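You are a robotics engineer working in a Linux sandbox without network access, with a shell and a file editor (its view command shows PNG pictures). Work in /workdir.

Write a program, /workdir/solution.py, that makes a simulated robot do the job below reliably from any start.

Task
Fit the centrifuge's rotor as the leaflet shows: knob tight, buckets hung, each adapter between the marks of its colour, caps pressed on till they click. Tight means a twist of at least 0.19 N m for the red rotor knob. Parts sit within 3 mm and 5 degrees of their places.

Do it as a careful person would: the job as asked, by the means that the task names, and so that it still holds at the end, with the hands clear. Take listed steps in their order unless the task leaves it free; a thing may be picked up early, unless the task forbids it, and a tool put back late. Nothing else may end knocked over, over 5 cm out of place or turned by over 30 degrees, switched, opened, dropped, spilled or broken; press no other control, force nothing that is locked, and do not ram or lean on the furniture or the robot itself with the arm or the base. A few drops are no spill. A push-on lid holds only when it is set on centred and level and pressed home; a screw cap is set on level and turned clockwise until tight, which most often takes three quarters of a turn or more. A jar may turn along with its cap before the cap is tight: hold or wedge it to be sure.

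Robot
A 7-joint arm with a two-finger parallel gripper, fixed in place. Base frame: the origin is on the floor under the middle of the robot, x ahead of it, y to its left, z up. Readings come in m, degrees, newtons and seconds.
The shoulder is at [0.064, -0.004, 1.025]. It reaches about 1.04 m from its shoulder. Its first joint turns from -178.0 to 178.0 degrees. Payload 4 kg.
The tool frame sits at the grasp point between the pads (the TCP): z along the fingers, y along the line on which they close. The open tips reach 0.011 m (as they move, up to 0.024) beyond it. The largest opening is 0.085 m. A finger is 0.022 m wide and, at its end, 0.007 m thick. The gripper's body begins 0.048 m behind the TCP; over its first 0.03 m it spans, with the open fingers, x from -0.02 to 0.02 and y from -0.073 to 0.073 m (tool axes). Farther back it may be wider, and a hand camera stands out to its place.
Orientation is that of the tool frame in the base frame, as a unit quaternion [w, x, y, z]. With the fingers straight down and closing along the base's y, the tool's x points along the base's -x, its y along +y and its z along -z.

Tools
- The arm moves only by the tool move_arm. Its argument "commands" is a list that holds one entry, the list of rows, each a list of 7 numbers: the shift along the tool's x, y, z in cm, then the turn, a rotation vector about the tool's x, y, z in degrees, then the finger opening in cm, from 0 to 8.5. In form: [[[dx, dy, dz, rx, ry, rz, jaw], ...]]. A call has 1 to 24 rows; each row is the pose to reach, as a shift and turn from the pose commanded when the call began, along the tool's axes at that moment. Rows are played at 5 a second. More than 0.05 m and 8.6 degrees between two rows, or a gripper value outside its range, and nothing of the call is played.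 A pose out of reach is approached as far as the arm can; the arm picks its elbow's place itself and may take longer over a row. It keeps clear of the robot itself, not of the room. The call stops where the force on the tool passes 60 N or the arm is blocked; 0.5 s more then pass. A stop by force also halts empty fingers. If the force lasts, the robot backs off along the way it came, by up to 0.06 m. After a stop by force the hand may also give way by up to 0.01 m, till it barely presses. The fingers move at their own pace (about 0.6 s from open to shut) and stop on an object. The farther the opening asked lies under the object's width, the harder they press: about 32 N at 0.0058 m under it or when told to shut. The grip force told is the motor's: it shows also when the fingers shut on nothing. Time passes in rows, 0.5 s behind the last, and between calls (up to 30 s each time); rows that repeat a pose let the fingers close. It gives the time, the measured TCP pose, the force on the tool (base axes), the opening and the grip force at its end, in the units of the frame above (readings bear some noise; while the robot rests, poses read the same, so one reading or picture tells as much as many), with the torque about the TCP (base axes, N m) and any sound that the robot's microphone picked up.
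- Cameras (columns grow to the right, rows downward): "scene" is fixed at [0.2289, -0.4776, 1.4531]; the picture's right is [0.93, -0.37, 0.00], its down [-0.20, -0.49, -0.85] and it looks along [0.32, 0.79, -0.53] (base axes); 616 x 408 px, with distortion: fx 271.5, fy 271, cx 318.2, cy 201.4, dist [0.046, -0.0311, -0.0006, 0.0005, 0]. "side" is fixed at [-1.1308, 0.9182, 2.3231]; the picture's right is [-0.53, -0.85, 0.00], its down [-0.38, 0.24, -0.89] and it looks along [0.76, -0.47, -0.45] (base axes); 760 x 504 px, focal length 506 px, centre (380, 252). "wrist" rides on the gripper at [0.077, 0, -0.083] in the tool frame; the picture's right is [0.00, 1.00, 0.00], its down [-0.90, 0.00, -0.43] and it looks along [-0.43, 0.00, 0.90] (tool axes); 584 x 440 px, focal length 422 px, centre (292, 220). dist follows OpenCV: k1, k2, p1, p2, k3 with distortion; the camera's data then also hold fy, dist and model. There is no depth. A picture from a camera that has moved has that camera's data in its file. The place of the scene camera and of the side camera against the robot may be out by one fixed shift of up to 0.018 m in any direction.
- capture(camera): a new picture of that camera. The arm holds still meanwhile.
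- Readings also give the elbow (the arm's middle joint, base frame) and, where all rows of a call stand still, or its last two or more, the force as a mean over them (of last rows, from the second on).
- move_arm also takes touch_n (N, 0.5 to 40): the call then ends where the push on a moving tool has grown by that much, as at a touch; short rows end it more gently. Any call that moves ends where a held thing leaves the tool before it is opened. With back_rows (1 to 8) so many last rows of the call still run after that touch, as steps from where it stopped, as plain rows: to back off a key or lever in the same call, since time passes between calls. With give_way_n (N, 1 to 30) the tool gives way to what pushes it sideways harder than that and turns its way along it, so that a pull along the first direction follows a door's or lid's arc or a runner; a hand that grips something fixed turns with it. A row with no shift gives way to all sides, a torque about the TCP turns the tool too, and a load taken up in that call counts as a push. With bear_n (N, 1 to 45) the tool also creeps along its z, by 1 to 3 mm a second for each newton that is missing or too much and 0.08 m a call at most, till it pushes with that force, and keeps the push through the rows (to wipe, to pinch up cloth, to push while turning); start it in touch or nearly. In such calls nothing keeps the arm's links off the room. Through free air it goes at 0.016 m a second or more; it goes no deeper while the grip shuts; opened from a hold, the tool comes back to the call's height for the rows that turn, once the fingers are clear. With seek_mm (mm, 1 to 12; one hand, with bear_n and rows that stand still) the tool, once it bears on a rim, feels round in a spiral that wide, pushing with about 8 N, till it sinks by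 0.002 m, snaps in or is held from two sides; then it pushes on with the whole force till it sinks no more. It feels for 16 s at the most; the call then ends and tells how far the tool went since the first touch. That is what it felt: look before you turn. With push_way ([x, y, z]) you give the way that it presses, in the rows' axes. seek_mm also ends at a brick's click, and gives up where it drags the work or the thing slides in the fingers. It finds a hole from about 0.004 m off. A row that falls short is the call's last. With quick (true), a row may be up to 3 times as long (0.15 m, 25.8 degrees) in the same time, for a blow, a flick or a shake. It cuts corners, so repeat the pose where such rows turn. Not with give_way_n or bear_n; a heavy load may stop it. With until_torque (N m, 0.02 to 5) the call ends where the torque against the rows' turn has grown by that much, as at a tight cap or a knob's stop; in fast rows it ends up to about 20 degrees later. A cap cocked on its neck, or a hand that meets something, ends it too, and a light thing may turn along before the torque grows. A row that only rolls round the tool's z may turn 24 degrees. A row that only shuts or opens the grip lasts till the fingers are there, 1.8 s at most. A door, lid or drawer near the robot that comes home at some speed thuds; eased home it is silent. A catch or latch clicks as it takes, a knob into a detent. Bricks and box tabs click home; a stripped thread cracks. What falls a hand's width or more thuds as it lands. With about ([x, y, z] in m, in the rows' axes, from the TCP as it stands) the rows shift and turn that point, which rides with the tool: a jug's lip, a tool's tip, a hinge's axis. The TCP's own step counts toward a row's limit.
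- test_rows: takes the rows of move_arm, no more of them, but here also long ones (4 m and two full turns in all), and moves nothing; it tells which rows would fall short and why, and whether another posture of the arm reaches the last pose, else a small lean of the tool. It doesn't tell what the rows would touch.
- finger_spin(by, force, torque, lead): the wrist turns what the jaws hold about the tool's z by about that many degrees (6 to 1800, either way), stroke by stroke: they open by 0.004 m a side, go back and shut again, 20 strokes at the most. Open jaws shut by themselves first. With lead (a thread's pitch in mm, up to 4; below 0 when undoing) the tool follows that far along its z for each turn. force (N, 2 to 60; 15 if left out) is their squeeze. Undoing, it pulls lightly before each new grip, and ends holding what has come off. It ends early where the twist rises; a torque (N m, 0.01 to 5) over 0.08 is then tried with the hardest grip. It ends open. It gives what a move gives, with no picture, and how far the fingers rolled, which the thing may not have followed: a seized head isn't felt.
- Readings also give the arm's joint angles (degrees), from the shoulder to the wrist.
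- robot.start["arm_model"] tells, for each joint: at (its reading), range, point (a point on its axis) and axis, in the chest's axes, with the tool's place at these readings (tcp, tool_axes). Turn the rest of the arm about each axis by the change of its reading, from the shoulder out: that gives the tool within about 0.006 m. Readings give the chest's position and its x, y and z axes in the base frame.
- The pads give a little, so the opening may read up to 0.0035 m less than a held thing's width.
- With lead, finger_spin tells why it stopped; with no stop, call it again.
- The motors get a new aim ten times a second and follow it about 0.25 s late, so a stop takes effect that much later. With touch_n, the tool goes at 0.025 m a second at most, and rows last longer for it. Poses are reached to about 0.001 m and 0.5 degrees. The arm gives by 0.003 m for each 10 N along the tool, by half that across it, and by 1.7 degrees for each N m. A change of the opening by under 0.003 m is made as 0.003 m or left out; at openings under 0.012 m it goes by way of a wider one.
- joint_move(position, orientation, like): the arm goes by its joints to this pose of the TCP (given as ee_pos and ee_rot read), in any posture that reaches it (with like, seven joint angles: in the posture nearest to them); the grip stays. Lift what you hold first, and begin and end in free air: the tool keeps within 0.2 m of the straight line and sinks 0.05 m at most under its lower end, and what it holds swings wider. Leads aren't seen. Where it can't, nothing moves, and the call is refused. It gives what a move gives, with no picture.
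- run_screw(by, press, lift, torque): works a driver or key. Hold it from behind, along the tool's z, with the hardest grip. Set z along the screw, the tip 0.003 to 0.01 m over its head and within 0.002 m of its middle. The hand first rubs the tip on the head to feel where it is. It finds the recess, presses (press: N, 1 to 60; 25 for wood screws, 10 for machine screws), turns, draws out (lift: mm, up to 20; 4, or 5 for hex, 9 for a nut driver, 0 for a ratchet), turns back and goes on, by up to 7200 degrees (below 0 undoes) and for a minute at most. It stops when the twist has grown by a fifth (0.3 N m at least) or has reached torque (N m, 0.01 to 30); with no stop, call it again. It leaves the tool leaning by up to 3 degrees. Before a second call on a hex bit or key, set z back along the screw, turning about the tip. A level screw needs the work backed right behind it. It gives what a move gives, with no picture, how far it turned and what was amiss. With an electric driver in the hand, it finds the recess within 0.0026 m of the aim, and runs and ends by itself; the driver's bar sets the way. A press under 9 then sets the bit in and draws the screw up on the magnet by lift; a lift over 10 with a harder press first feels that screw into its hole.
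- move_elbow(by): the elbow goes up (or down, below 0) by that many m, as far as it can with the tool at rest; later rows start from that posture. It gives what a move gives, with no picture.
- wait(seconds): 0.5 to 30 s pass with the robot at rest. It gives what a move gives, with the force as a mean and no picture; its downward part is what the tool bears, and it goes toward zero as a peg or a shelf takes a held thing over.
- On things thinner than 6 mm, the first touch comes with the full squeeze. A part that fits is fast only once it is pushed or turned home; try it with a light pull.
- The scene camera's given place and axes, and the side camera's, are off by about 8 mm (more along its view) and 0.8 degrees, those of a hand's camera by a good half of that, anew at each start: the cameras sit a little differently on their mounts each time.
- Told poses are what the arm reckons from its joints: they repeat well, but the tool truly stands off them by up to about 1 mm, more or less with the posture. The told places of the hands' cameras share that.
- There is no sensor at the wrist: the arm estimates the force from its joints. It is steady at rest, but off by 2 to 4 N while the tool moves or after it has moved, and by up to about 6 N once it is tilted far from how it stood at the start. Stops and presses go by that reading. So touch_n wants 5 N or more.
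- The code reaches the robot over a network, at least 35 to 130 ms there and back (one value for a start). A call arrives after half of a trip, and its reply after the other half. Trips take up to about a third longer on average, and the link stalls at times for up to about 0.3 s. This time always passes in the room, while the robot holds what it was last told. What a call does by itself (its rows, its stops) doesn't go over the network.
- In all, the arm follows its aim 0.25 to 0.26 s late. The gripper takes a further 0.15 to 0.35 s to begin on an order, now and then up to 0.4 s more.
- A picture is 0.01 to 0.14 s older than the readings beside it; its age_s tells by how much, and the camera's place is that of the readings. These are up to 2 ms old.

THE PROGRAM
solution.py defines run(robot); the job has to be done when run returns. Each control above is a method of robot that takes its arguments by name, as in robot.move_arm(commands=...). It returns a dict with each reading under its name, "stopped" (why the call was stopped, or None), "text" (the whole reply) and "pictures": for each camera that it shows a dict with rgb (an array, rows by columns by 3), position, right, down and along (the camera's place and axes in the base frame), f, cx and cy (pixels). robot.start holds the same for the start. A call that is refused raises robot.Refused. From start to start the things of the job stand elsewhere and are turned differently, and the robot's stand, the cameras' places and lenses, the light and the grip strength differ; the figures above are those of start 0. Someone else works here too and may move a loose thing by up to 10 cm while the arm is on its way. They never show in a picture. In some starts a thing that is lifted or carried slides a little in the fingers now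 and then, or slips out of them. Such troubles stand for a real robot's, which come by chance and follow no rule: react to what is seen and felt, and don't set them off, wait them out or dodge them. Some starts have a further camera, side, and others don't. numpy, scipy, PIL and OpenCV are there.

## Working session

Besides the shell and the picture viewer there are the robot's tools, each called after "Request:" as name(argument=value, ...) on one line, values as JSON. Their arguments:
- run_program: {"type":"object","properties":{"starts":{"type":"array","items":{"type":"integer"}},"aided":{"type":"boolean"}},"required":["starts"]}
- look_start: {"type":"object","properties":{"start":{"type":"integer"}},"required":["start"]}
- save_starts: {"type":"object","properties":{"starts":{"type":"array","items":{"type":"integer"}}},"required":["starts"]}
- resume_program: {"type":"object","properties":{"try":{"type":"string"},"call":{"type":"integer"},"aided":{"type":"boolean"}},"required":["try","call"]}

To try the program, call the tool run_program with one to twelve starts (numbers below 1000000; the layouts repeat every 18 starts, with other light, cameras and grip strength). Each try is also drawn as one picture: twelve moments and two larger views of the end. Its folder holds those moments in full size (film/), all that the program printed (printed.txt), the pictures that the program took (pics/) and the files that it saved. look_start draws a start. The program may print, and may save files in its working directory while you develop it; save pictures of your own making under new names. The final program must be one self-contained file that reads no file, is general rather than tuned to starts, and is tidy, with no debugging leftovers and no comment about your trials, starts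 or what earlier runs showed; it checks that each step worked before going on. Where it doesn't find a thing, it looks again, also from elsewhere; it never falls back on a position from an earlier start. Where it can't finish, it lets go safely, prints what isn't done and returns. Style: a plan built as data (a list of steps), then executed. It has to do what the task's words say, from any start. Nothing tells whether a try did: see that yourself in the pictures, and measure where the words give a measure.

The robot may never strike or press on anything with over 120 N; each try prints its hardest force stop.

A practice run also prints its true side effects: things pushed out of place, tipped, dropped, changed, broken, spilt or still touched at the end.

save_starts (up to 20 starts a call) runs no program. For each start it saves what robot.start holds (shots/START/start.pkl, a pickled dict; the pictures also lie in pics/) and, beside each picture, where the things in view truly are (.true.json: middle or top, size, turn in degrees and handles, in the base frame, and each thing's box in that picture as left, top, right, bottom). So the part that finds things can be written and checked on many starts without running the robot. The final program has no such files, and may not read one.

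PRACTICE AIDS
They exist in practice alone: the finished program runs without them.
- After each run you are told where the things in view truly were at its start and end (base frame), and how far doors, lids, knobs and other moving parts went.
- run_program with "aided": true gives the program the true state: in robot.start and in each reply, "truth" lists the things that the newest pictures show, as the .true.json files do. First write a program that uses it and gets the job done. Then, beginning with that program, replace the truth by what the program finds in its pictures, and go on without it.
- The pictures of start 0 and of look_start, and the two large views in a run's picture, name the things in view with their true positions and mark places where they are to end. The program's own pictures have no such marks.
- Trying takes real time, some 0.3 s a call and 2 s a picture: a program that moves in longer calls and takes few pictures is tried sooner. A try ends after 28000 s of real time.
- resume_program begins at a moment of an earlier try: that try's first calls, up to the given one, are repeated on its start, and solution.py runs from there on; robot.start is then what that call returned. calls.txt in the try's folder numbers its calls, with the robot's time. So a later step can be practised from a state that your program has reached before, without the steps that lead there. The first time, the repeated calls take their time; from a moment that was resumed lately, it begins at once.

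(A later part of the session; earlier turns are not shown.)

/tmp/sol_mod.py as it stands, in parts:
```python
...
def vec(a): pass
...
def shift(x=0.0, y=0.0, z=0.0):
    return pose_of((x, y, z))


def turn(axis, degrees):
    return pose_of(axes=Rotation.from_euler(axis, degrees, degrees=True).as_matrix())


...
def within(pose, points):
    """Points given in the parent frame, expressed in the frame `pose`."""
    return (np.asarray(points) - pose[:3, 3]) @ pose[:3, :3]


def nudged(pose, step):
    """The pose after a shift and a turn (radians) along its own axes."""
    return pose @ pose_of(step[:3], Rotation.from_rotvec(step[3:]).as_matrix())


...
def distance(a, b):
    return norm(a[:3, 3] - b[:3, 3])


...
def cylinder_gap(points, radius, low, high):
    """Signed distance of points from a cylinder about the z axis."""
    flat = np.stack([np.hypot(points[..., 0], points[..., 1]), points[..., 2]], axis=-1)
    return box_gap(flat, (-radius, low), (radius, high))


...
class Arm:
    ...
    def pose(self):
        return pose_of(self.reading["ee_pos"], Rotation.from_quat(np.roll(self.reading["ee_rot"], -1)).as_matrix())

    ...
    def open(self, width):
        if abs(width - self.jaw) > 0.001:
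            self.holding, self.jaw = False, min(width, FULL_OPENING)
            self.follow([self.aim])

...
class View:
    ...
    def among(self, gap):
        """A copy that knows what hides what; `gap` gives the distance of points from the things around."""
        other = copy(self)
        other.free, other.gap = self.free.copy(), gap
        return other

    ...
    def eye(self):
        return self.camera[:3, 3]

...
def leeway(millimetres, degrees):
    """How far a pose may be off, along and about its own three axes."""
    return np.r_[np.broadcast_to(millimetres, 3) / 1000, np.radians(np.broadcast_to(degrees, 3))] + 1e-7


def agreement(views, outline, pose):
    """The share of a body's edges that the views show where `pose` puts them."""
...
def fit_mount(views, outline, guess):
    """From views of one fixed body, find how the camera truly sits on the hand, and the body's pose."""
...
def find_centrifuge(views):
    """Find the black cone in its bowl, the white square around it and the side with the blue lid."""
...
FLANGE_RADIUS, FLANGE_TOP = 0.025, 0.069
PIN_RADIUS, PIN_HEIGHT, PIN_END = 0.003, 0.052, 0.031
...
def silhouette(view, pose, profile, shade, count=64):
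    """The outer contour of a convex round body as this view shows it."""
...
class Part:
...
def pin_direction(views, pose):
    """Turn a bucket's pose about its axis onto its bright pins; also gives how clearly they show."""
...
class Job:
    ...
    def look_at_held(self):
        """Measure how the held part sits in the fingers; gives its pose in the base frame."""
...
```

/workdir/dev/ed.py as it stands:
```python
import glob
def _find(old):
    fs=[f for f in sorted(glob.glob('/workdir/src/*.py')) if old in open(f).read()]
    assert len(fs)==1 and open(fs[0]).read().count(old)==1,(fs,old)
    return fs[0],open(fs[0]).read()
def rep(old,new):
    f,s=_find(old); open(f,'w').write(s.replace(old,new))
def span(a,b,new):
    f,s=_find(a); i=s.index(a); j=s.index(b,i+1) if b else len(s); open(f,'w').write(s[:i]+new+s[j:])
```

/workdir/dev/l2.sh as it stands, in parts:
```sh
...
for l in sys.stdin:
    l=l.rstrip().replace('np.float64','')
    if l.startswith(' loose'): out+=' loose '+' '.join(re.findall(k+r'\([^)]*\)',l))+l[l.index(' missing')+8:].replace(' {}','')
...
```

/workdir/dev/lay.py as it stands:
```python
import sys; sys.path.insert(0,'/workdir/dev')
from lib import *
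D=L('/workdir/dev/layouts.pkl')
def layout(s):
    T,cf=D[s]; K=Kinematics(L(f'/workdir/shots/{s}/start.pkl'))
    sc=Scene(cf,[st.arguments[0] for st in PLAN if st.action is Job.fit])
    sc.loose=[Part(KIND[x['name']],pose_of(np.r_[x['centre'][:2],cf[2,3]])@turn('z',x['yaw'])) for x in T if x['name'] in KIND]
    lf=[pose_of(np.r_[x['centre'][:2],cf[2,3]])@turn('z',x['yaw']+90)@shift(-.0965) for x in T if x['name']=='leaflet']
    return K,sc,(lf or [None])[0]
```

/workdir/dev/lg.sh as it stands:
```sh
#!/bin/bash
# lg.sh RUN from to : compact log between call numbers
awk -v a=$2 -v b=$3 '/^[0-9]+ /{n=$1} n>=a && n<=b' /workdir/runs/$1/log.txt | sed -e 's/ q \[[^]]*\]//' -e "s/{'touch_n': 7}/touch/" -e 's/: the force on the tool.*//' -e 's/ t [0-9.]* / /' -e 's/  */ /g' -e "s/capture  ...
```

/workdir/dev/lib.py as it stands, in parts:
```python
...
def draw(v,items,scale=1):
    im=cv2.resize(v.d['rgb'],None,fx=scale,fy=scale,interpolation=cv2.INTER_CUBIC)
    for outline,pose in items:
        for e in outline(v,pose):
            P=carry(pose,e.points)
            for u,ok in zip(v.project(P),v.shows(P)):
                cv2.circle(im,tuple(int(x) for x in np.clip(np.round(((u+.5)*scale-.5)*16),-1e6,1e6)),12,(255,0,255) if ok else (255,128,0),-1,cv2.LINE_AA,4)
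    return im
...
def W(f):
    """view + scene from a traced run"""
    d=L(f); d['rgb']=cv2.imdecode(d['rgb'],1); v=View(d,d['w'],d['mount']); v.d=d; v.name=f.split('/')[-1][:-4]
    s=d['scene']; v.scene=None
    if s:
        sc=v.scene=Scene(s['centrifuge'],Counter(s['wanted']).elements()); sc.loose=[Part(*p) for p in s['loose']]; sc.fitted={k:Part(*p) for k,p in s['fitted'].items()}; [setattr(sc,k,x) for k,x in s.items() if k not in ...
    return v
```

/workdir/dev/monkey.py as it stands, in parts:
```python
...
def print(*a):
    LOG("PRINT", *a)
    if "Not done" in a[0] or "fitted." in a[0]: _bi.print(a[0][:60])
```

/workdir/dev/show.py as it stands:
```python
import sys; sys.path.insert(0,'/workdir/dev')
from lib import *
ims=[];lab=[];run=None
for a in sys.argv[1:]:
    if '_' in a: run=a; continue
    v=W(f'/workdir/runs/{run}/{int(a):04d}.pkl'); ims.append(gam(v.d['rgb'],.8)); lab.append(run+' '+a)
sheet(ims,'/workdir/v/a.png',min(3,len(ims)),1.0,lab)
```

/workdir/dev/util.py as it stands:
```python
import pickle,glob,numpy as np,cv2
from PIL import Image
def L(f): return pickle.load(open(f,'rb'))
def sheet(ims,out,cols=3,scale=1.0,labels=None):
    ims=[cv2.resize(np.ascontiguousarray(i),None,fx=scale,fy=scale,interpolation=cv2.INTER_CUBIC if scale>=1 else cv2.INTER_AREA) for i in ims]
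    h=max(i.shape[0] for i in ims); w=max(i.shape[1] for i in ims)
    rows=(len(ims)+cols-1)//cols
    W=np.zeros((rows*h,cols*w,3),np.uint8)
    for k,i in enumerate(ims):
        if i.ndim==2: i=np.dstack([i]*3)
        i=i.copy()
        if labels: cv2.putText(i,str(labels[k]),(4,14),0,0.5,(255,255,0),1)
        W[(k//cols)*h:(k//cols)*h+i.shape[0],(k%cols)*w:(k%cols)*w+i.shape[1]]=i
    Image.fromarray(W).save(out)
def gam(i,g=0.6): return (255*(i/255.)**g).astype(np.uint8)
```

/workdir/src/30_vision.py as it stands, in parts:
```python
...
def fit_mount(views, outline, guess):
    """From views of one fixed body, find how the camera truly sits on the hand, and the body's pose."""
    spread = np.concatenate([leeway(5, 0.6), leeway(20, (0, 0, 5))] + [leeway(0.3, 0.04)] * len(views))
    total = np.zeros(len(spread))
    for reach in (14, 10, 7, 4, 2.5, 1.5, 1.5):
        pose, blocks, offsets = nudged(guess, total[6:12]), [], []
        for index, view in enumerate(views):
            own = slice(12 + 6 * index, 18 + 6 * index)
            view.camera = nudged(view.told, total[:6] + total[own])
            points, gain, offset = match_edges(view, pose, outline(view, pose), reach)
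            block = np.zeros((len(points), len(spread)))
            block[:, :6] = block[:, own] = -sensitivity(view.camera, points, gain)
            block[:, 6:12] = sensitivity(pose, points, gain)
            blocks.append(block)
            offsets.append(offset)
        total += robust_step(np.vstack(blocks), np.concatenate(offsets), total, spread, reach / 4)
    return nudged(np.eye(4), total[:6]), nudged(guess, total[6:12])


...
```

View /workdir/v/a.png

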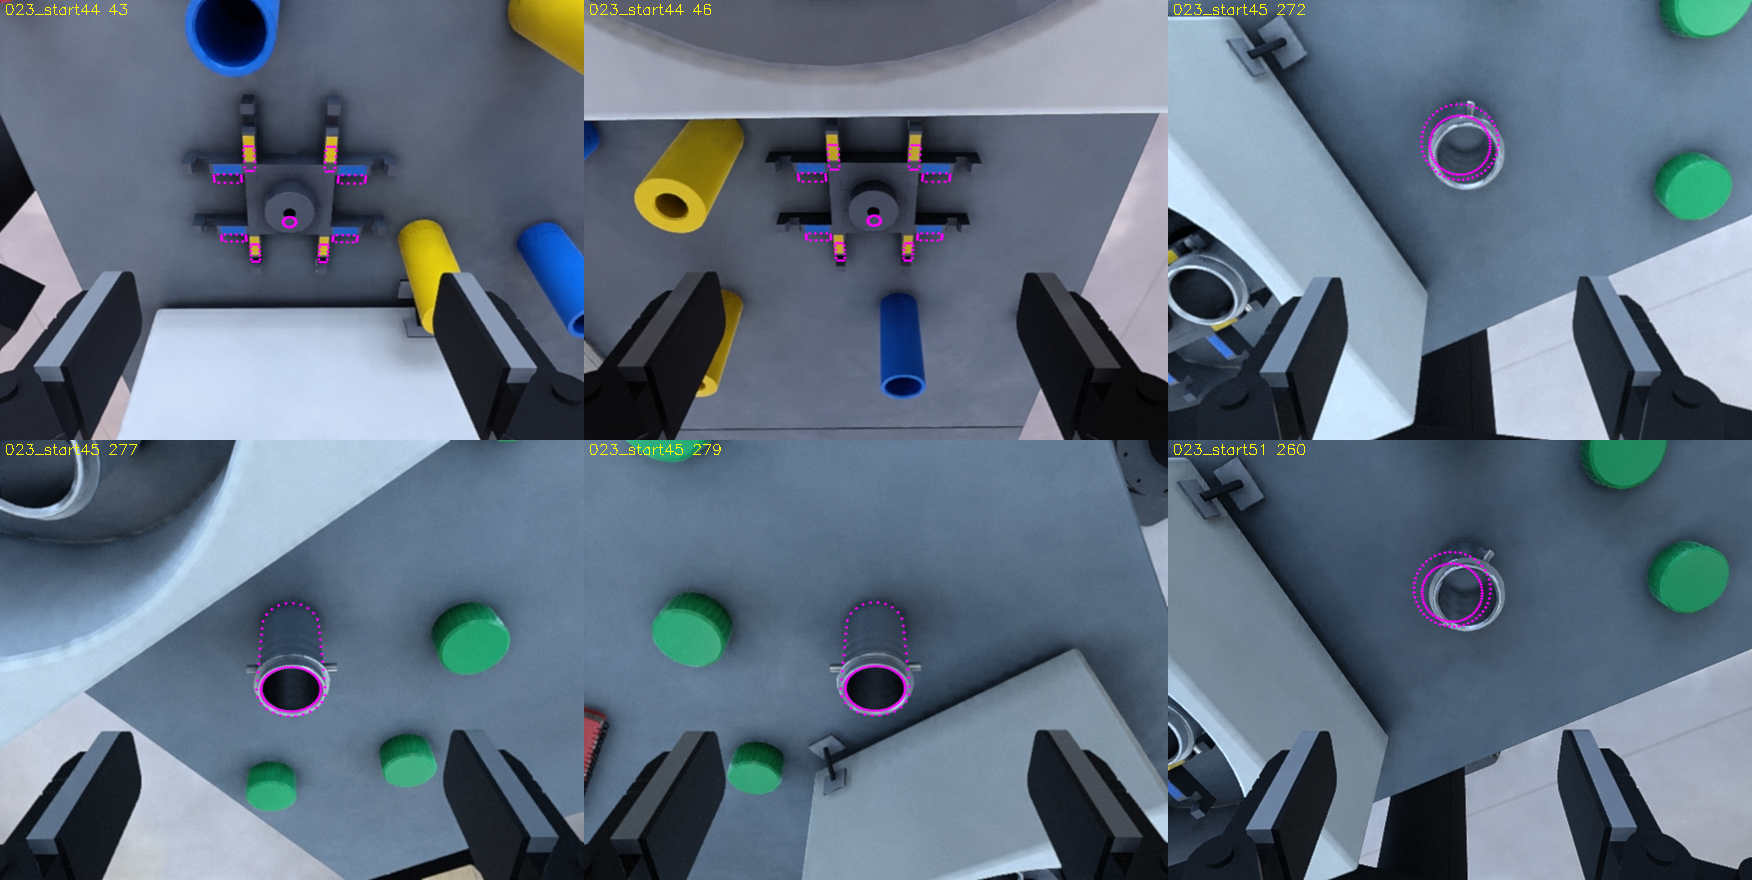

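```bash
cd /workdir && export OMP_NUM_THREADS=1 && cat > dev/cal.py <<'E'
import sys; sys.path.insert(0,'/workdir/dev')
from lay import *
import re
for run in sorted(sum([glob.glob('/workdir/runs/%s*'%a) for a in sys.argv[1:]],[])):
    log=open(run+'/log.txt').read(); n=int(re.search(r"^(\d+) capture .*'survey', 'look_from",log,re.M)[1])
    d=L(f'{run}/{n:04d}.pkl'); cf=D[int(run.split('start')[1])%18][1]
    print(run.split('/')[-1],'cf err',vec(inv(cf)@d['scene']['centrifuge']),'mount',vec(d['mount']))
E
python dev/cal.py 023 022 021; python dev/show.py 023_start45 173 178 182 185 191 209 2>&1 | tail -1; dev/lg.sh 023_start45 168 178
```

```text
021_start31 cf err [-2.08 -0.88 -0.   -0.    0.   -0.08] mount [-0.57  2.93 11.93 -0.35 -0.25 -0.05]
021_start32 cf err [ 0.16 -0.21  0.52  0.    0.   -0.02] mount [-0.97 -1.1   9.08  0.16 -0.18  0.1 ]
021_start33 cf err [-0.51  0.03  0.65  0.   -0.   -0.14] mount [-0.43  0.69  2.88 -0.3  -0.39  0.1 ]
021_start34 cf err [ 0.42 -0.11  0.1   0.   -0.    0.03] mount [ 2.   -5.04 -0.63 -0.25  0.06 -0.  ]
022_start35 cf err [-0.51 -0.67  0.28 -0.    0.    0.14] mount [ 1.85  2.15 -4.81  0.35 -0.07 -0.49]
022_start36 cf err [ 0.5  -0.13  0.21  0.   -0.    0.04] mount [3.63 5.91 0.27 0.15 0.21 0.78]
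022_start37 cf err [-0.53 -0.46 -0.2   0.    0.   -0.06] mount [ 3.7   1.11 -6.25  0.26 -0.09 -0.15]
022_start38 cf err [-0.33  0.4  -0.93 -0.    0.   -0.29] mount [-1.5  -4.81 -1.65 -0.16 -0.29  0.03]
022_start39 cf err [-0.4  -0.79  0.49  0.   -0.   -0.06] mount [-0.64 -3.39 -0.57 -0.59  0.1  -0.19]
022_start40 cf err [-0.45 -0.52 -0.6  -0.    0.    0.01] mount [ -0.32   4.19 -10.44   0.05  -0.5    0.31]
023_start41 cf err [-1.08 -1.21  0.7  -0.    0.   -0.29] mount [ 1.19  3.9   5.21 -0.11 -0.27  0.14]
023_start42 cf err [-0.03  0.65 -0.38  0.    0.   -0.09] mount [ 2.66 -2.53 -2.55  0.58  0.14 -0.14]
023_start43 cf err [-0.05  0.55 -0.1   0.   -0.    0.13] mount [ 2.7   1.11 -3.15  0.27  0.15 -0.12]
023_start44 cf err [-0.07  0.7   9.77  0.    0.   -0.04] mount [  0.74   9.56 -13.85  -0.52   0.15  -0.25]
023_start45 cf err [ 0.2  -0.42  0.32 -0.   -0.    0.06] mount [ 0.04  2.26  0.44 -0.24 -0.09  0.25]
023_start46 cf err [ 1.09 -0.89 -1.51  0.   -0.   -0.06] mount [ 1.59 -2.63  3.41  0.12  0.02  0.22]
023_start47 cf err [ 0.55 -1.07 -0.19  0.   -0.   -0.11] mount [-3.13  0.92  0.47  0.09 -0.19 -0.29]
023_start48 cf err [-0.07  0.49  0.59  0.   -0.    0.13] mount [-2.67 -1.49  3.97 -0.45 -0.13  0.26]
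023_start49 cf err [-1.56 -0.69 -0.61 -0.    0.   -0.1 ] mount [-0.64  1.59 -2.44  0.11 -0.17  0.04]
023_start50 cf err [-0.78  0.7   0.33  0.    0.    0.05] mount [-0.7   0.22  5.2   0.18 -0.1  -0.47]
023_start51 cf err [-0.4   0.62 -0.15  0.    0.   -0.13] mount [ 3.29 -2.47 -1.06 -0.47  0.17  0.24]
023_start52 cf err [-0.64 -0.19  0.19  0.    0.    0.1 ] mount [-1.78  1.25  5.7  -0.08 -0.14  0.51]
168 move_arm [0.5393, -0.0265, 0.9938] F [-0.4, 1.5, -0.2] M 0.07 w 0.0659 
169 cap
 loose buc(-132,-181) cap(-132,-387) buc(-120,-290) cap(174,-176) cap(-10,-424) blu(9,427) blu(119,283) yel(96,207) yel(69,414) cap(92,-320) missing {}
170 move_arm [0.5389, -0.0259, 0.8613] F [-1.2, -0.8, 0.6] M -0.01 w 0.0659 
171 cap
 loose cap(-132,-387) buc(-120,-290) buc(-132,-181) cap(174,-176) cap(-10,-424) blu(9,427) blu(119,283) yel(96,207) yel(69,414) cap(92,-320) missing {}
172 move_arm touch [0.5388, -0.0262, 0.8217] F [-0.7, 0.2, 0.4] M -0.09 w 0.0659 
173 cap
 loose cap(-132,-387) buc(-120,-289) buc(-132,-181) cap(174,-176) cap(-10,-424) blu(9,427) blu(119,283) yel(96,207) yel(69,414) cap(92,-320) missing {}
174 move_arm [0.5394, -0.0262, 0.8224] F [-0.6, 0.0, 0.4] M -0.08 w 0.0496 
175 move_arm [0.5381, -0.026, 0.834] F [0.3, 1.2, -2.4] M 0.04 w 0.0496 
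176 move_arm [0.6321, 0.0495, 0.834] F [0.1, -0.3, 0.4] M -0.07 w 0.0435 
177 move_arm [0.6327, 0.0493, 0.9943] F [-0.3, -0.6, -2.3] M -0.05 w 0.0435 
178 cap
 share 0.8
 held bucket in cf [ -9.9 -283.7 161.1 -1.3 0.5 -89. ] in hand [-11.4 0.9 55.3] [ 0.5 -1.1]
```

```bash
cd /workdir && export OMP_NUM_THREADS=1 && cp v/a.png v/b.png && cat > dev/cal2.py <<'E'
import sys; sys.path.insert(0,'/workdir/dev')
from lay import *
import re
def load(run):
    log=open(run+'/log.txt').read(); ns=[int(m) for m in re.findall(r"^(\d+) capture .*'locate'",log,re.M)]
    return [W(f'{run}/{n:04d}.pkl') for n in ns[-8:]],D[int(run.split('start')[1])%18][1]
if __name__=='__main__':
    vs,cf=load('/workdir/runs/023_start44'); g=find_centrifuge(vs[:1]); print(vec(inv(cf)@g))
    m,c=fit_mount(vs,spindle_outline,g); print(vec(inv(cf)@c),vec(m),[round(agreement([v],spindle_outline,c),2) for v in vs])
    sheet([draw(v,[(spindle_outline,c)]) for v in vs],'/workdir/v/a.png',3,1)
    m,c=fit_mount(vs,spindle_outline,cf); print(vec(inv(cf)@c),vec(m),[round(agreement([v],spindle_outline,c),2) for v in vs])
E
python dev/cal2.py | sed 's/np.float64//g'
```

```text
[15.4  -0.74 -2.97 -0.    0.   -0.33]
[-0.07  0.7   9.77  0.    0.   -0.04] [  0.74   9.56 -13.85  -0.52   0.15  -0.25] [(0.89), (0.56), (0.91), (0.22), (0.91), (0.2), (0.88), (0.56)]
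[-0.08  0.66 -0.61  0.    0.   -0.04] [ 0.76  9.81 -3.54 -0.49  0.16 -0.25] [(0.91), (0.56), (0.98), (0.72), (0.96), (0.77), (0.91), (0.56)]
```

View /workdir/v/a.png

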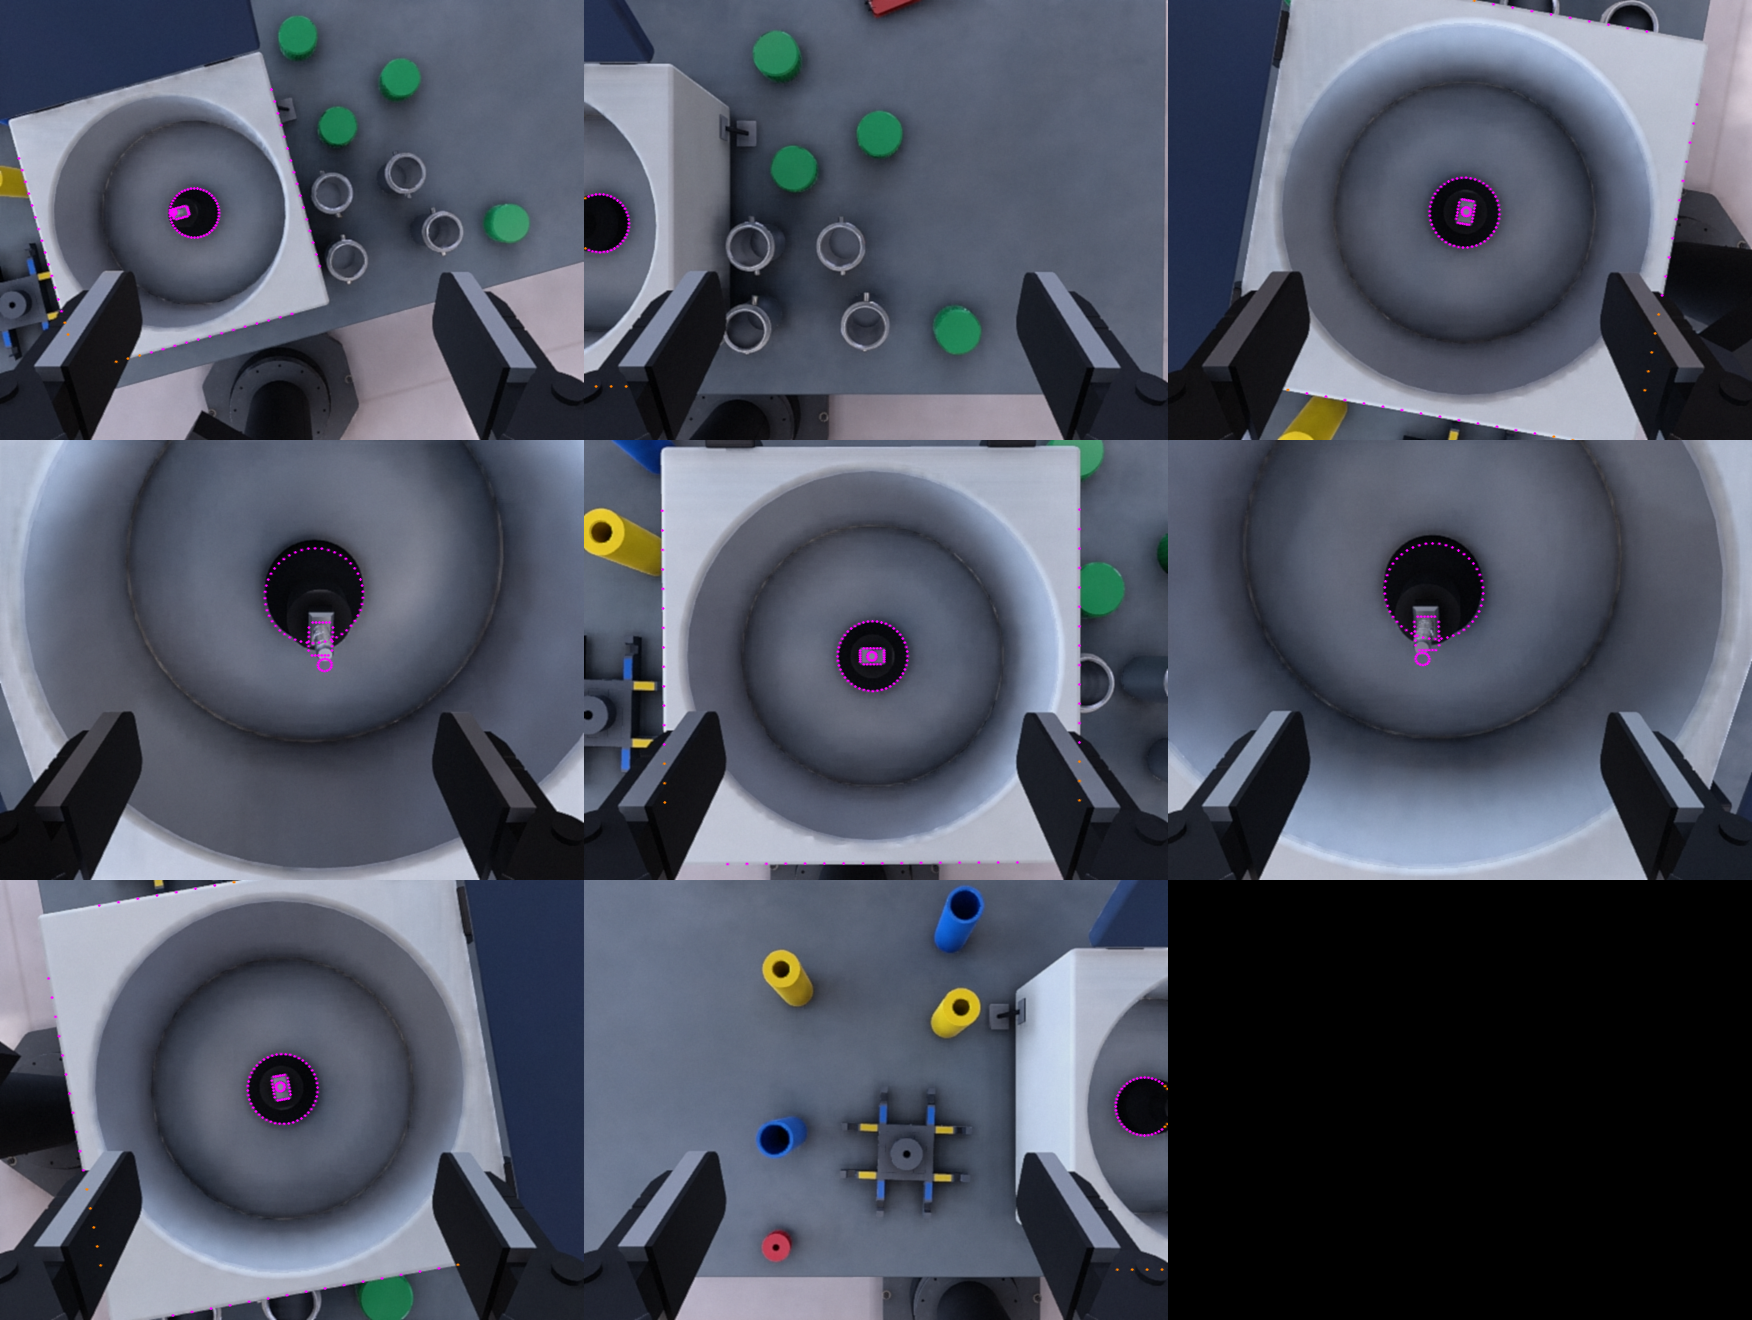

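View /workdir/v/b.png

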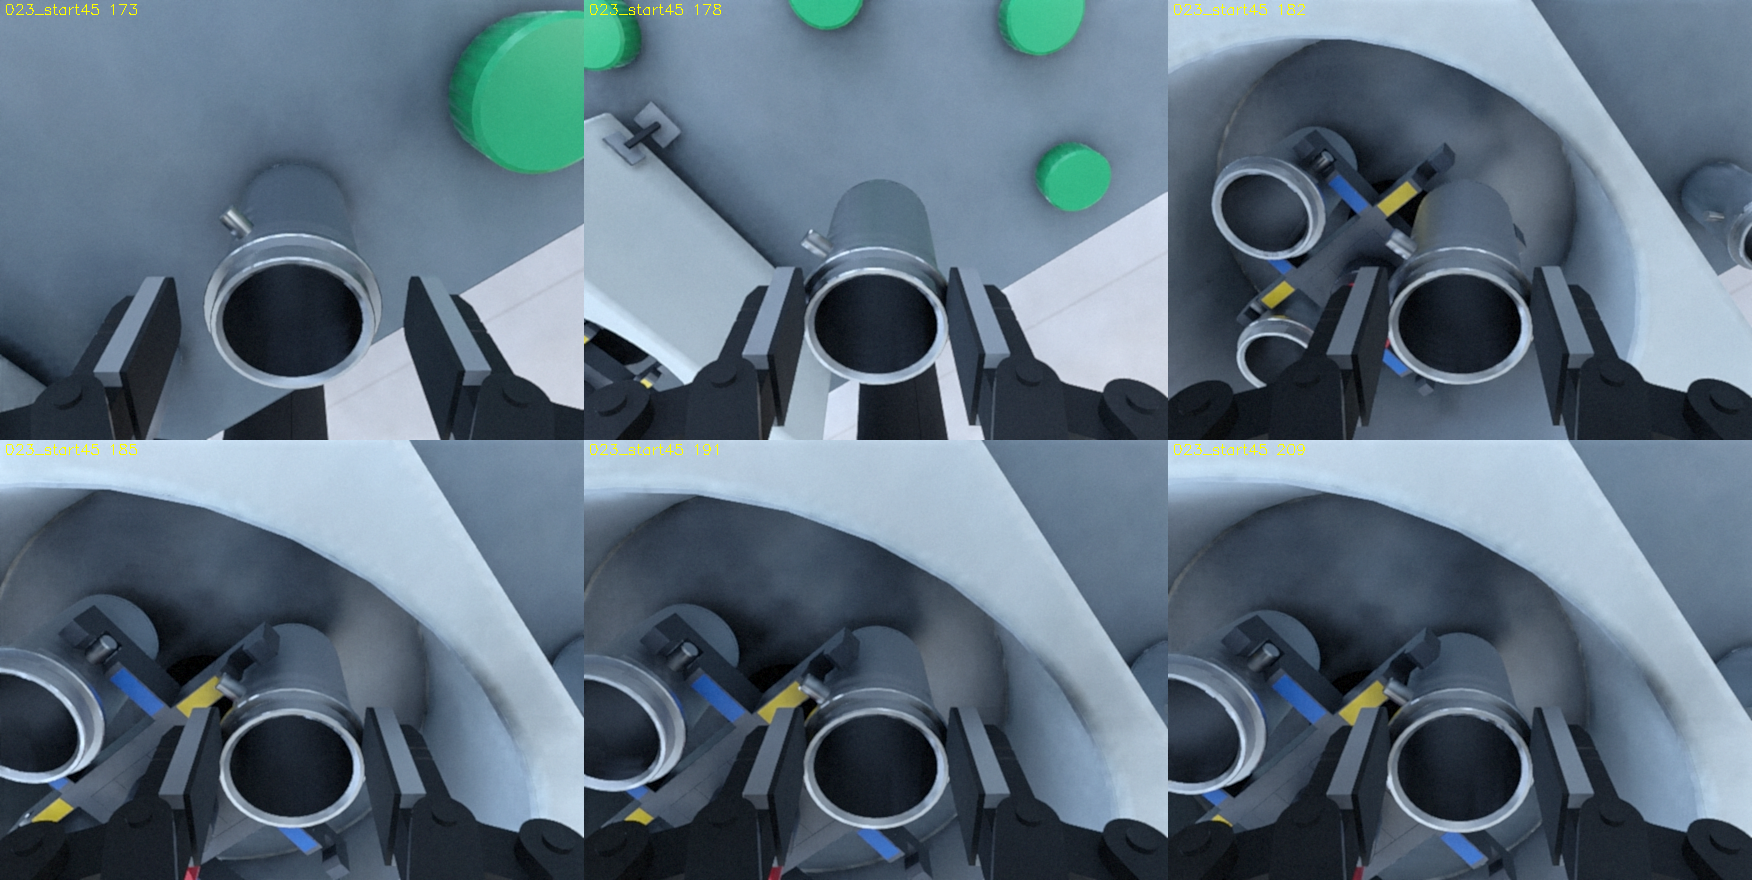

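```bash
cd /workdir && export OMP_NUM_THREADS=1 && python - <<'E'
import sys; sys.path.insert(0,'dev')
from ed import *
rep("for reach in (14, 10, 7, 4, 2.5, 1.5, 1.5):","for reach in (28, 20, 14, 10, 20, 14, 10, 7, 4, 2.5, 1.5, 1.5):")
E
cat > dev/cal3.py <<'E'
import sys; sys.path.insert(0,'/workdir/dev')
from cal2 import *
from multiprocessing import Pool
def one(run):
    vs,cf=load(run); rng=np.random.default_rng(len(run)+int(run.split('start')[1])); out=[]
    m0,_=fit_mount(vs,spindle_outline,cf); told=[v.told.copy() for v in vs]
    for k in range(5):
        m=m0 if k==0 else nudged(np.eye(4),rng.normal(size=6)*leeway((7,7,11),0.7))
        for v,t in zip(vs,told): v.told=t@m0@inv(m); v.camera=v.told
        g=find_centrifuge(vs[:1])
        if g is None: out.append('none'); continue
        mm,c=fit_mount(vs,spindle_outline,g); e=distance(c,cf)*1000; a=min(agreement([v],spindle_outline,c) for v in vs[2:-1])
        out.append('%.1f/%.2f'%(e,a)+(str(vec(m)) if e>3 else ''))
    return run[-11:]+' '+' '.join(out)
for r in Pool(2).imap(one,sorted(sum([glob.glob('/workdir/runs/%s*'%a) for a in sys.argv[1:]],[]))): print(r)
E
time python dev/cal3.py 023 022 021 019
```

```text
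019_start18 0.5/0.74 0.5/0.74 0.5/0.73 0.5/0.74 1.2/0.74
019_start19 1.4/0.61 1.4/0.62 1.7/0.61 1.7/0.64 1.7/0.61
019_start20 1.0/0.72 1.0/0.72 1.2/0.72 1.1/0.72 1.0/0.72
019_start21 0.8/0.72 0.7/0.72 0.7/0.72 0.8/0.72 0.8/0.72
019_start22 0.7/0.69 1.1/0.69 0.6/0.69 0.7/0.69 0.6/0.70
019_start23 0.9/0.70 0.9/0.70 1.0/0.70 1.0/0.70 0.9/0.70
019_start24 0.7/0.70 0.7/0.69 0.5/0.51 0.6/0.69 0.5/0.69
019_start25 0.9/0.70 1.1/0.70 0.9/0.70 1.2/0.70 0.9/0.70
019_start26 0.9/0.73 0.9/0.73 0.9/0.73 21.5/0.10[ 2.01 13.04 -2.11 -1.08  1.06  0.2 ] 1.0/0.73
019_start27 0.6/0.69 0.6/0.69 1.0/0.69 0.4/0.69 0.7/0.69
019_start28 2.5/0.72 1.9/0.72 2.0/0.72 2.4/0.72 1.8/0.73
019_start30 0.6/0.73 21.6/0.01[  5.9  -20.83  -3.36   1.01  -0.87   0.04] 0.4/0.73 0.5/0.72 0.4/0.73
021_start31 2.3/0.63 2.3/0.63 2.5/0.66 2.4/0.64 2.3/0.63
021_start32 0.6/0.71 0.7/0.71 0.4/0.71 0.4/0.70 0.3/0.70
021_start33 0.8/0.69 0.5/0.69 0.6/0.69 0.8/0.69 0.7/0.69
021_start34 0.4/0.70 0.7/0.70 1.0/0.70 0.5/0.70 0.6/0.70
022_start35 0.9/0.73 1.3/0.73 0.9/0.73 1.5/0.73 1.2/0.72
022_start36 0.5/0.72 1.1/0.72 0.5/0.72 0.9/0.72 0.7/0.72
022_start37 0.7/0.70 0.7/0.71 0.7/0.71 0.7/0.70 1.6/0.70
022_start38 1.0/0.69 1.8/0.69 0.9/0.69 1.0/0.69 0.6/0.68
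022_start39 1.0/0.70 0.9/0.70 1.0/0.70 0.9/0.70 0.9/0.70
022_start40 0.9/0.68 0.8/0.68 1.0/0.68 0.7/0.68 0.7/0.68
023_start41 1.8/0.73 1.7/0.73 1.7/0.73 1.9/0.72 1.6/0.72
023_start42 0.6/0.72 0.6/0.72 0.9/0.71 0.8/0.71 0.9/0.72
023_start43 0.6/0.72 0.6/0.72 0.8/0.72 0.6/0.72 0.6/0.72
023_start44 0.9/0.69 0.9/0.69 0.7/0.69 0.8/0.70 0.7/0.70
023_start45 0.5/0.71 0.9/0.71 0.8/0.70 0.9/0.71 0.5/0.71
023_start46 2.1/0.73 2.2/0.73 2.2/0.72 2.0/0.73 2.5/0.73
023_start47 1.2/0.70 1.2/0.70 1.2/0.70 1.2/0.70 1.2/0.70
023_start48 0.7/0.69 0.5/0.65 0.5/0.67 0.8/0.62 0.6/0.68
023_start49 1.8/0.65 1.7/0.66 1.8/0.66 1.7/0.67 1.8/0.66
023_start50 1.1/0.72 1.1/0.72 1.3/0.72 1.4/0.72 1.1/0.72
023_start51 0.8/0.74 0.8/0.74 0.8/0.74 0.8/0.74 1.0/0.74
023_start52 0.7/0.70 1.4/0.71 1.0/0.70 1.0/0.70 1.0/0.71
real	0m23.201s
user	0m44.740s
sys	0m0.502s
```

```bash
cd /workdir && export OMP_NUM_THREADS=1 && cat > dev/pins.py <<'E'
import sys; sys.path.insert(0,'/workdir/dev')
from lib import *
import re
from multiprocessing import Pool
def held(v):
    j=Job.__new__(Job); j.scene=v.scene; j.held=Part(*v.d['held']); j.look=lambda:v
    j.arm=type('A',(),dict(opening=v.d['w']))(); return j
def one(run):
    log=open(run+'/log.txt').read(); out=[]
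    for n in re.findall(r"^(\d+) capture .*look_at_held.*\n.*\n +held bucket",log,re.M):
        v=W(f'{run}/{int(n):04d}.pkl'); p=held(v).look_at_held(); q,c=pin_direction([v],p)
        out.append('%d/%.1f'%(vec(inv(p)@q)[5],c))
    return run[-11:]+' '+' '.join(out)
if __name__=='__main__':
  for r in Pool(2).imap(one,sorted(sum([glob.glob('/workdir/runs/%s*'%a) for a in sys.argv[1:]],[]))): print(r)
E
python dev/pins.py 023
```

```text
023_start41 -18/0.4 -4/0.5 -3/0.5 -1/0.4 2/0.4 -2/0.4 0/0.7 1/0.4 1/0.4 1/0.7 2/0.6 1/0.6 0/0.5 4/0.4 2/0.6 2/0.7
023_start42 2/0.8 0/0.5 1/0.7 1/0.6 4/0.5 -28/0.6 -2/0.5 0/0.5 3/0.7 0/0.4 -88/0.7 1/0.5 -17/0.4 -17/0.4 1/0.4 0/0.5
023_start43 2/0.8 2/0.6 1/0.7 1/0.6 -3/0.8 -2/0.8 -3/0.8 -2/0.7 1/0.8 0/0.5 0/0.7 2/0.6 -16/0.5 -5/0.5 -3/0.6 -1/0.5
023_start44 
023_start45 3/0.8 3/0.5 3/0.7 2/0.6 17/0.4 4/0.4 2/0.4 -1/0.3 13/0.7 13/0.6 12/0.8 13/0.7 13/0.8 13/0.7 13/0.8 14/0.7 13/0.8 14/0.7 14/0.8 14/0.7 5/0.5 1/0.6 -84/0.7 -3/0.8 42/0.4 25/0.2 43/0.4 42/0.4 0/0.7 0/0.4 -1/0.7 -1/0.7
023_start46 2/0.6 0/0.6 0/0.7 1/0.6 -15/0.3 -14/0.2 -62/0.3 -61/0.3 -17/0.4 -1/0.6 -2/0.7 0/0.6 1/0.7 5/0.2 2/0.7 0/0.6
023_start47 2/0.6 2/0.5 -80/0.7 2/0.6 2/0.5 2/0.7 2/0.7 2/0.6 16/0.5 21/0.6 0/0.7 -76/0.5 -14/0.4 -12/0.4 7/0.4 3/0.6
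023_start48 62/0.6 -5/0.5 -2/0.5 0/0.4 -15/0.4 -27/0.5 42/0.3 41/0.2 14/0.3 -2/0.3 0/0.6 1/0.4 16/0.3 15/0.6 57/0.2 55/0.3
023_start49 8/0.4 -2/0.5 0/0.6 -1/0.6 -62/0.6 15/0.5 0/0.7 15/0.3 0/0.4 -2/0.4 84/0.7 0/0.7 18/0.3 69/0.3 -44/0.4 -59/0.3
023_start50 0/0.5 2/0.5 2/0.7 2/0.6 -17/0.4 -5/0.5 -3/0.6 0/0.4 -3/0.4 43/0.4 0/0.4 1/0.4 -17/0.4 -16/0.4 2/0.5 0/0.6
023_start51 -18/0.4 -9/0.5 -7/0.6 -4/0.7 -7/0.6 -4/0.7 -7/0.6 -4/0.6 -1/0.3 2/0.6 1/0.7 0/0.6 0/0.5 0/0.5 0/0.7 0/0.6 9/0.3 9/0.5 12/0.4 13/0.5 35/0.1 -86/0.1 23/0.1 79/0.1 80/0.2 78/0.2 1/0.5 -1/0.4 -1/0.7 0/0.5
023_start52 1/0.6 1/0.6 1/0.7 0/0.6 -3/0.4 -4/0.4 -87/0.7 0/0.5 -2/0.3 -9/0.2 86/0.5 5/0.8 81/0.5 5/0.8 -17/0.3 -5/0.4 -3/0.5 56/0.4
```

```bash
cd /workdir && export OMP_NUM_THREADS=1 && cat > /tmp/t.py <<'E'
import sys; sys.path.insert(0,'/workdir/dev')
from pins import *
def pin_twist(view,pose):
    body=Part('bucket',pose)
    def gap(points):
        local=within(pose,points); return np.minimum(cylinder_gap(local,0.0215,0,0.076),cylinder_gap(local,FLANGE_RADIUS,FLANGE_TOP-0.003,FLANGE_TOP))
    view=view.among(gap)
    def outline(view,pin): return [replace(silhouette(view,pin,((PIN_RADIUS,0.022),(PIN_RADIUS,PIN_END)),'either',30),faintest=7)]
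    sc=[]
    for yaw in range(-30,31):
        sc.append((max(agreement([view],outline,pose@turn('z',yaw)@shift(z=PIN_HEIGHT)@turn('x',s)) for s in (90,-90)),yaw))
    return max(sc),sc[30][0]
def one(run):
    log=open(run+'/log.txt').read(); out=[]
    for n in re.findall(r"^(\d+) capture .*look_at_held.*\n.*\n +held bucket",log,re.M):
        v=W(f'{run}/{int(n):04d}.pkl'); p=held(v).look_at_held(); (c,y),c0=pin_twist(v,p)
        out.append('%d/%.1f'%(y,c))
    return run[-11:]+' '+' '.join(out)
for r in Pool(2).imap(one,sorted(sum([glob.glob('/workdir/runs/%s*'%a) for a in sys.argv[1:]],[]))): print(r)
E
python /tmp/t.py 023
```

```text
023_start41 5/0.7 0/0.8 4/0.6 4/0.5 -1/0.5 0/0.7 0/0.7 4/0.5 4/0.5 2/0.5 3/0.6 7/0.3 1/0.5 1/0.6 2/0.6 0/0.6
023_start42 1/0.4 1/0.3 5/0.4 0/0.5 -2/0.6 -2/0.5 -1/0.4 -3/0.4 2/0.5 2/0.5 2/0.3 -6/0.4 -1/0.6 0/0.5 6/0.6 5/0.5
023_start43 2/0.4 2/0.3 1/0.3 5/0.3 -5/0.4 -4/0.4 -4/0.7 0/0.4 6/0.3 1/0.3 1/0.4 -1/0.5 -2/0.6 0/0.7 -1/0.6 -6/0.4
023_start44 
023_start45 2/0.5 15/0.2 2/0.5 -9/0.3 1/0.6 -5/0.8 -5/0.6 0/0.8 12/0.5 11/0.7 12/0.6 13/0.4 12/0.6 14/0.5 13/0.5 12/0.5 12/0.6 13/0.5 13/0.6 13/0.5 1/0.5 -5/0.5 -5/0.7 -5/0.4 30/0.4 28/0.3 26/0.2 26/0.2 0/0.5 0/0.4 2/0.3 2/0.5
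023_start46 2/0.4 1/0.6 1/0.6 5/0.4 -10/0.5 -19/0.2 -13/0.1 -4/0.3 -1/0.8 -1/0.5 -1/0.7 -5/0.5 1/0.7 0/0.8 0/0.6 2/0.5
023_start47 2/0.5 2/0.7 2/0.5 0/0.4 13/0.4 2/0.4 2/0.6 11/0.3 -1/0.7 -1/0.7 -1/0.8 -12/0.5 2/0.6 3/0.9 3/0.7 13/0.6
023_start48 4/0.8 0/0.7 5/0.6 9/0.7 -2/0.3 -18/0.4 -7/0.4 -13/0.2 -1/0.6 4/0.6 15/0.5 3/0.4 2/0.9 2/0.8 -4/0.3 -1/0.5
023_start49 5/0.8 2/0.6 1/0.7 -1/0.6 0/0.9 0/0.7 1/0.4 -1/0.7 0/0.5 1/0.6 1/0.7 -1/0.6 13/0.3 18/0.2 2/0.1 -5/0.2
023_start50 16/0.3 1/0.5 2/0.6 0/0.4 3/0.6 -1/0.7 4/0.5 8/0.7 4/0.5 7/0.8 4/0.8 3/0.6 -1/0.8 0/0.8 0/0.6 7/0.5
023_start51 -2/0.7 -5/0.7 -5/0.6 -5/0.3 -5/0.7 -8/0.4 -5/0.6 -1/0.4 0/0.7 1/0.6 1/0.7 0/0.4 1/0.4 1/0.5 1/0.5 6/0.2 13/0.7 14/0.7 13/0.7 16/0.5 26/0.4 30/0.4 29/0.1 30/0.4 29/0.2 29/0.1 1/0.4 1/0.5 2/0.6 -3/0.3
023_start52 1/0.4 1/0.6 1/0.5 5/0.4 1/0.4 0/0.4 -1/0.5 4/0.3 2/0.3 4/0.6 4/0.4 5/0.5 4/0.4 6/0.6 -2/0.5 -2/0.5 -1/0.6 4/0.3
```

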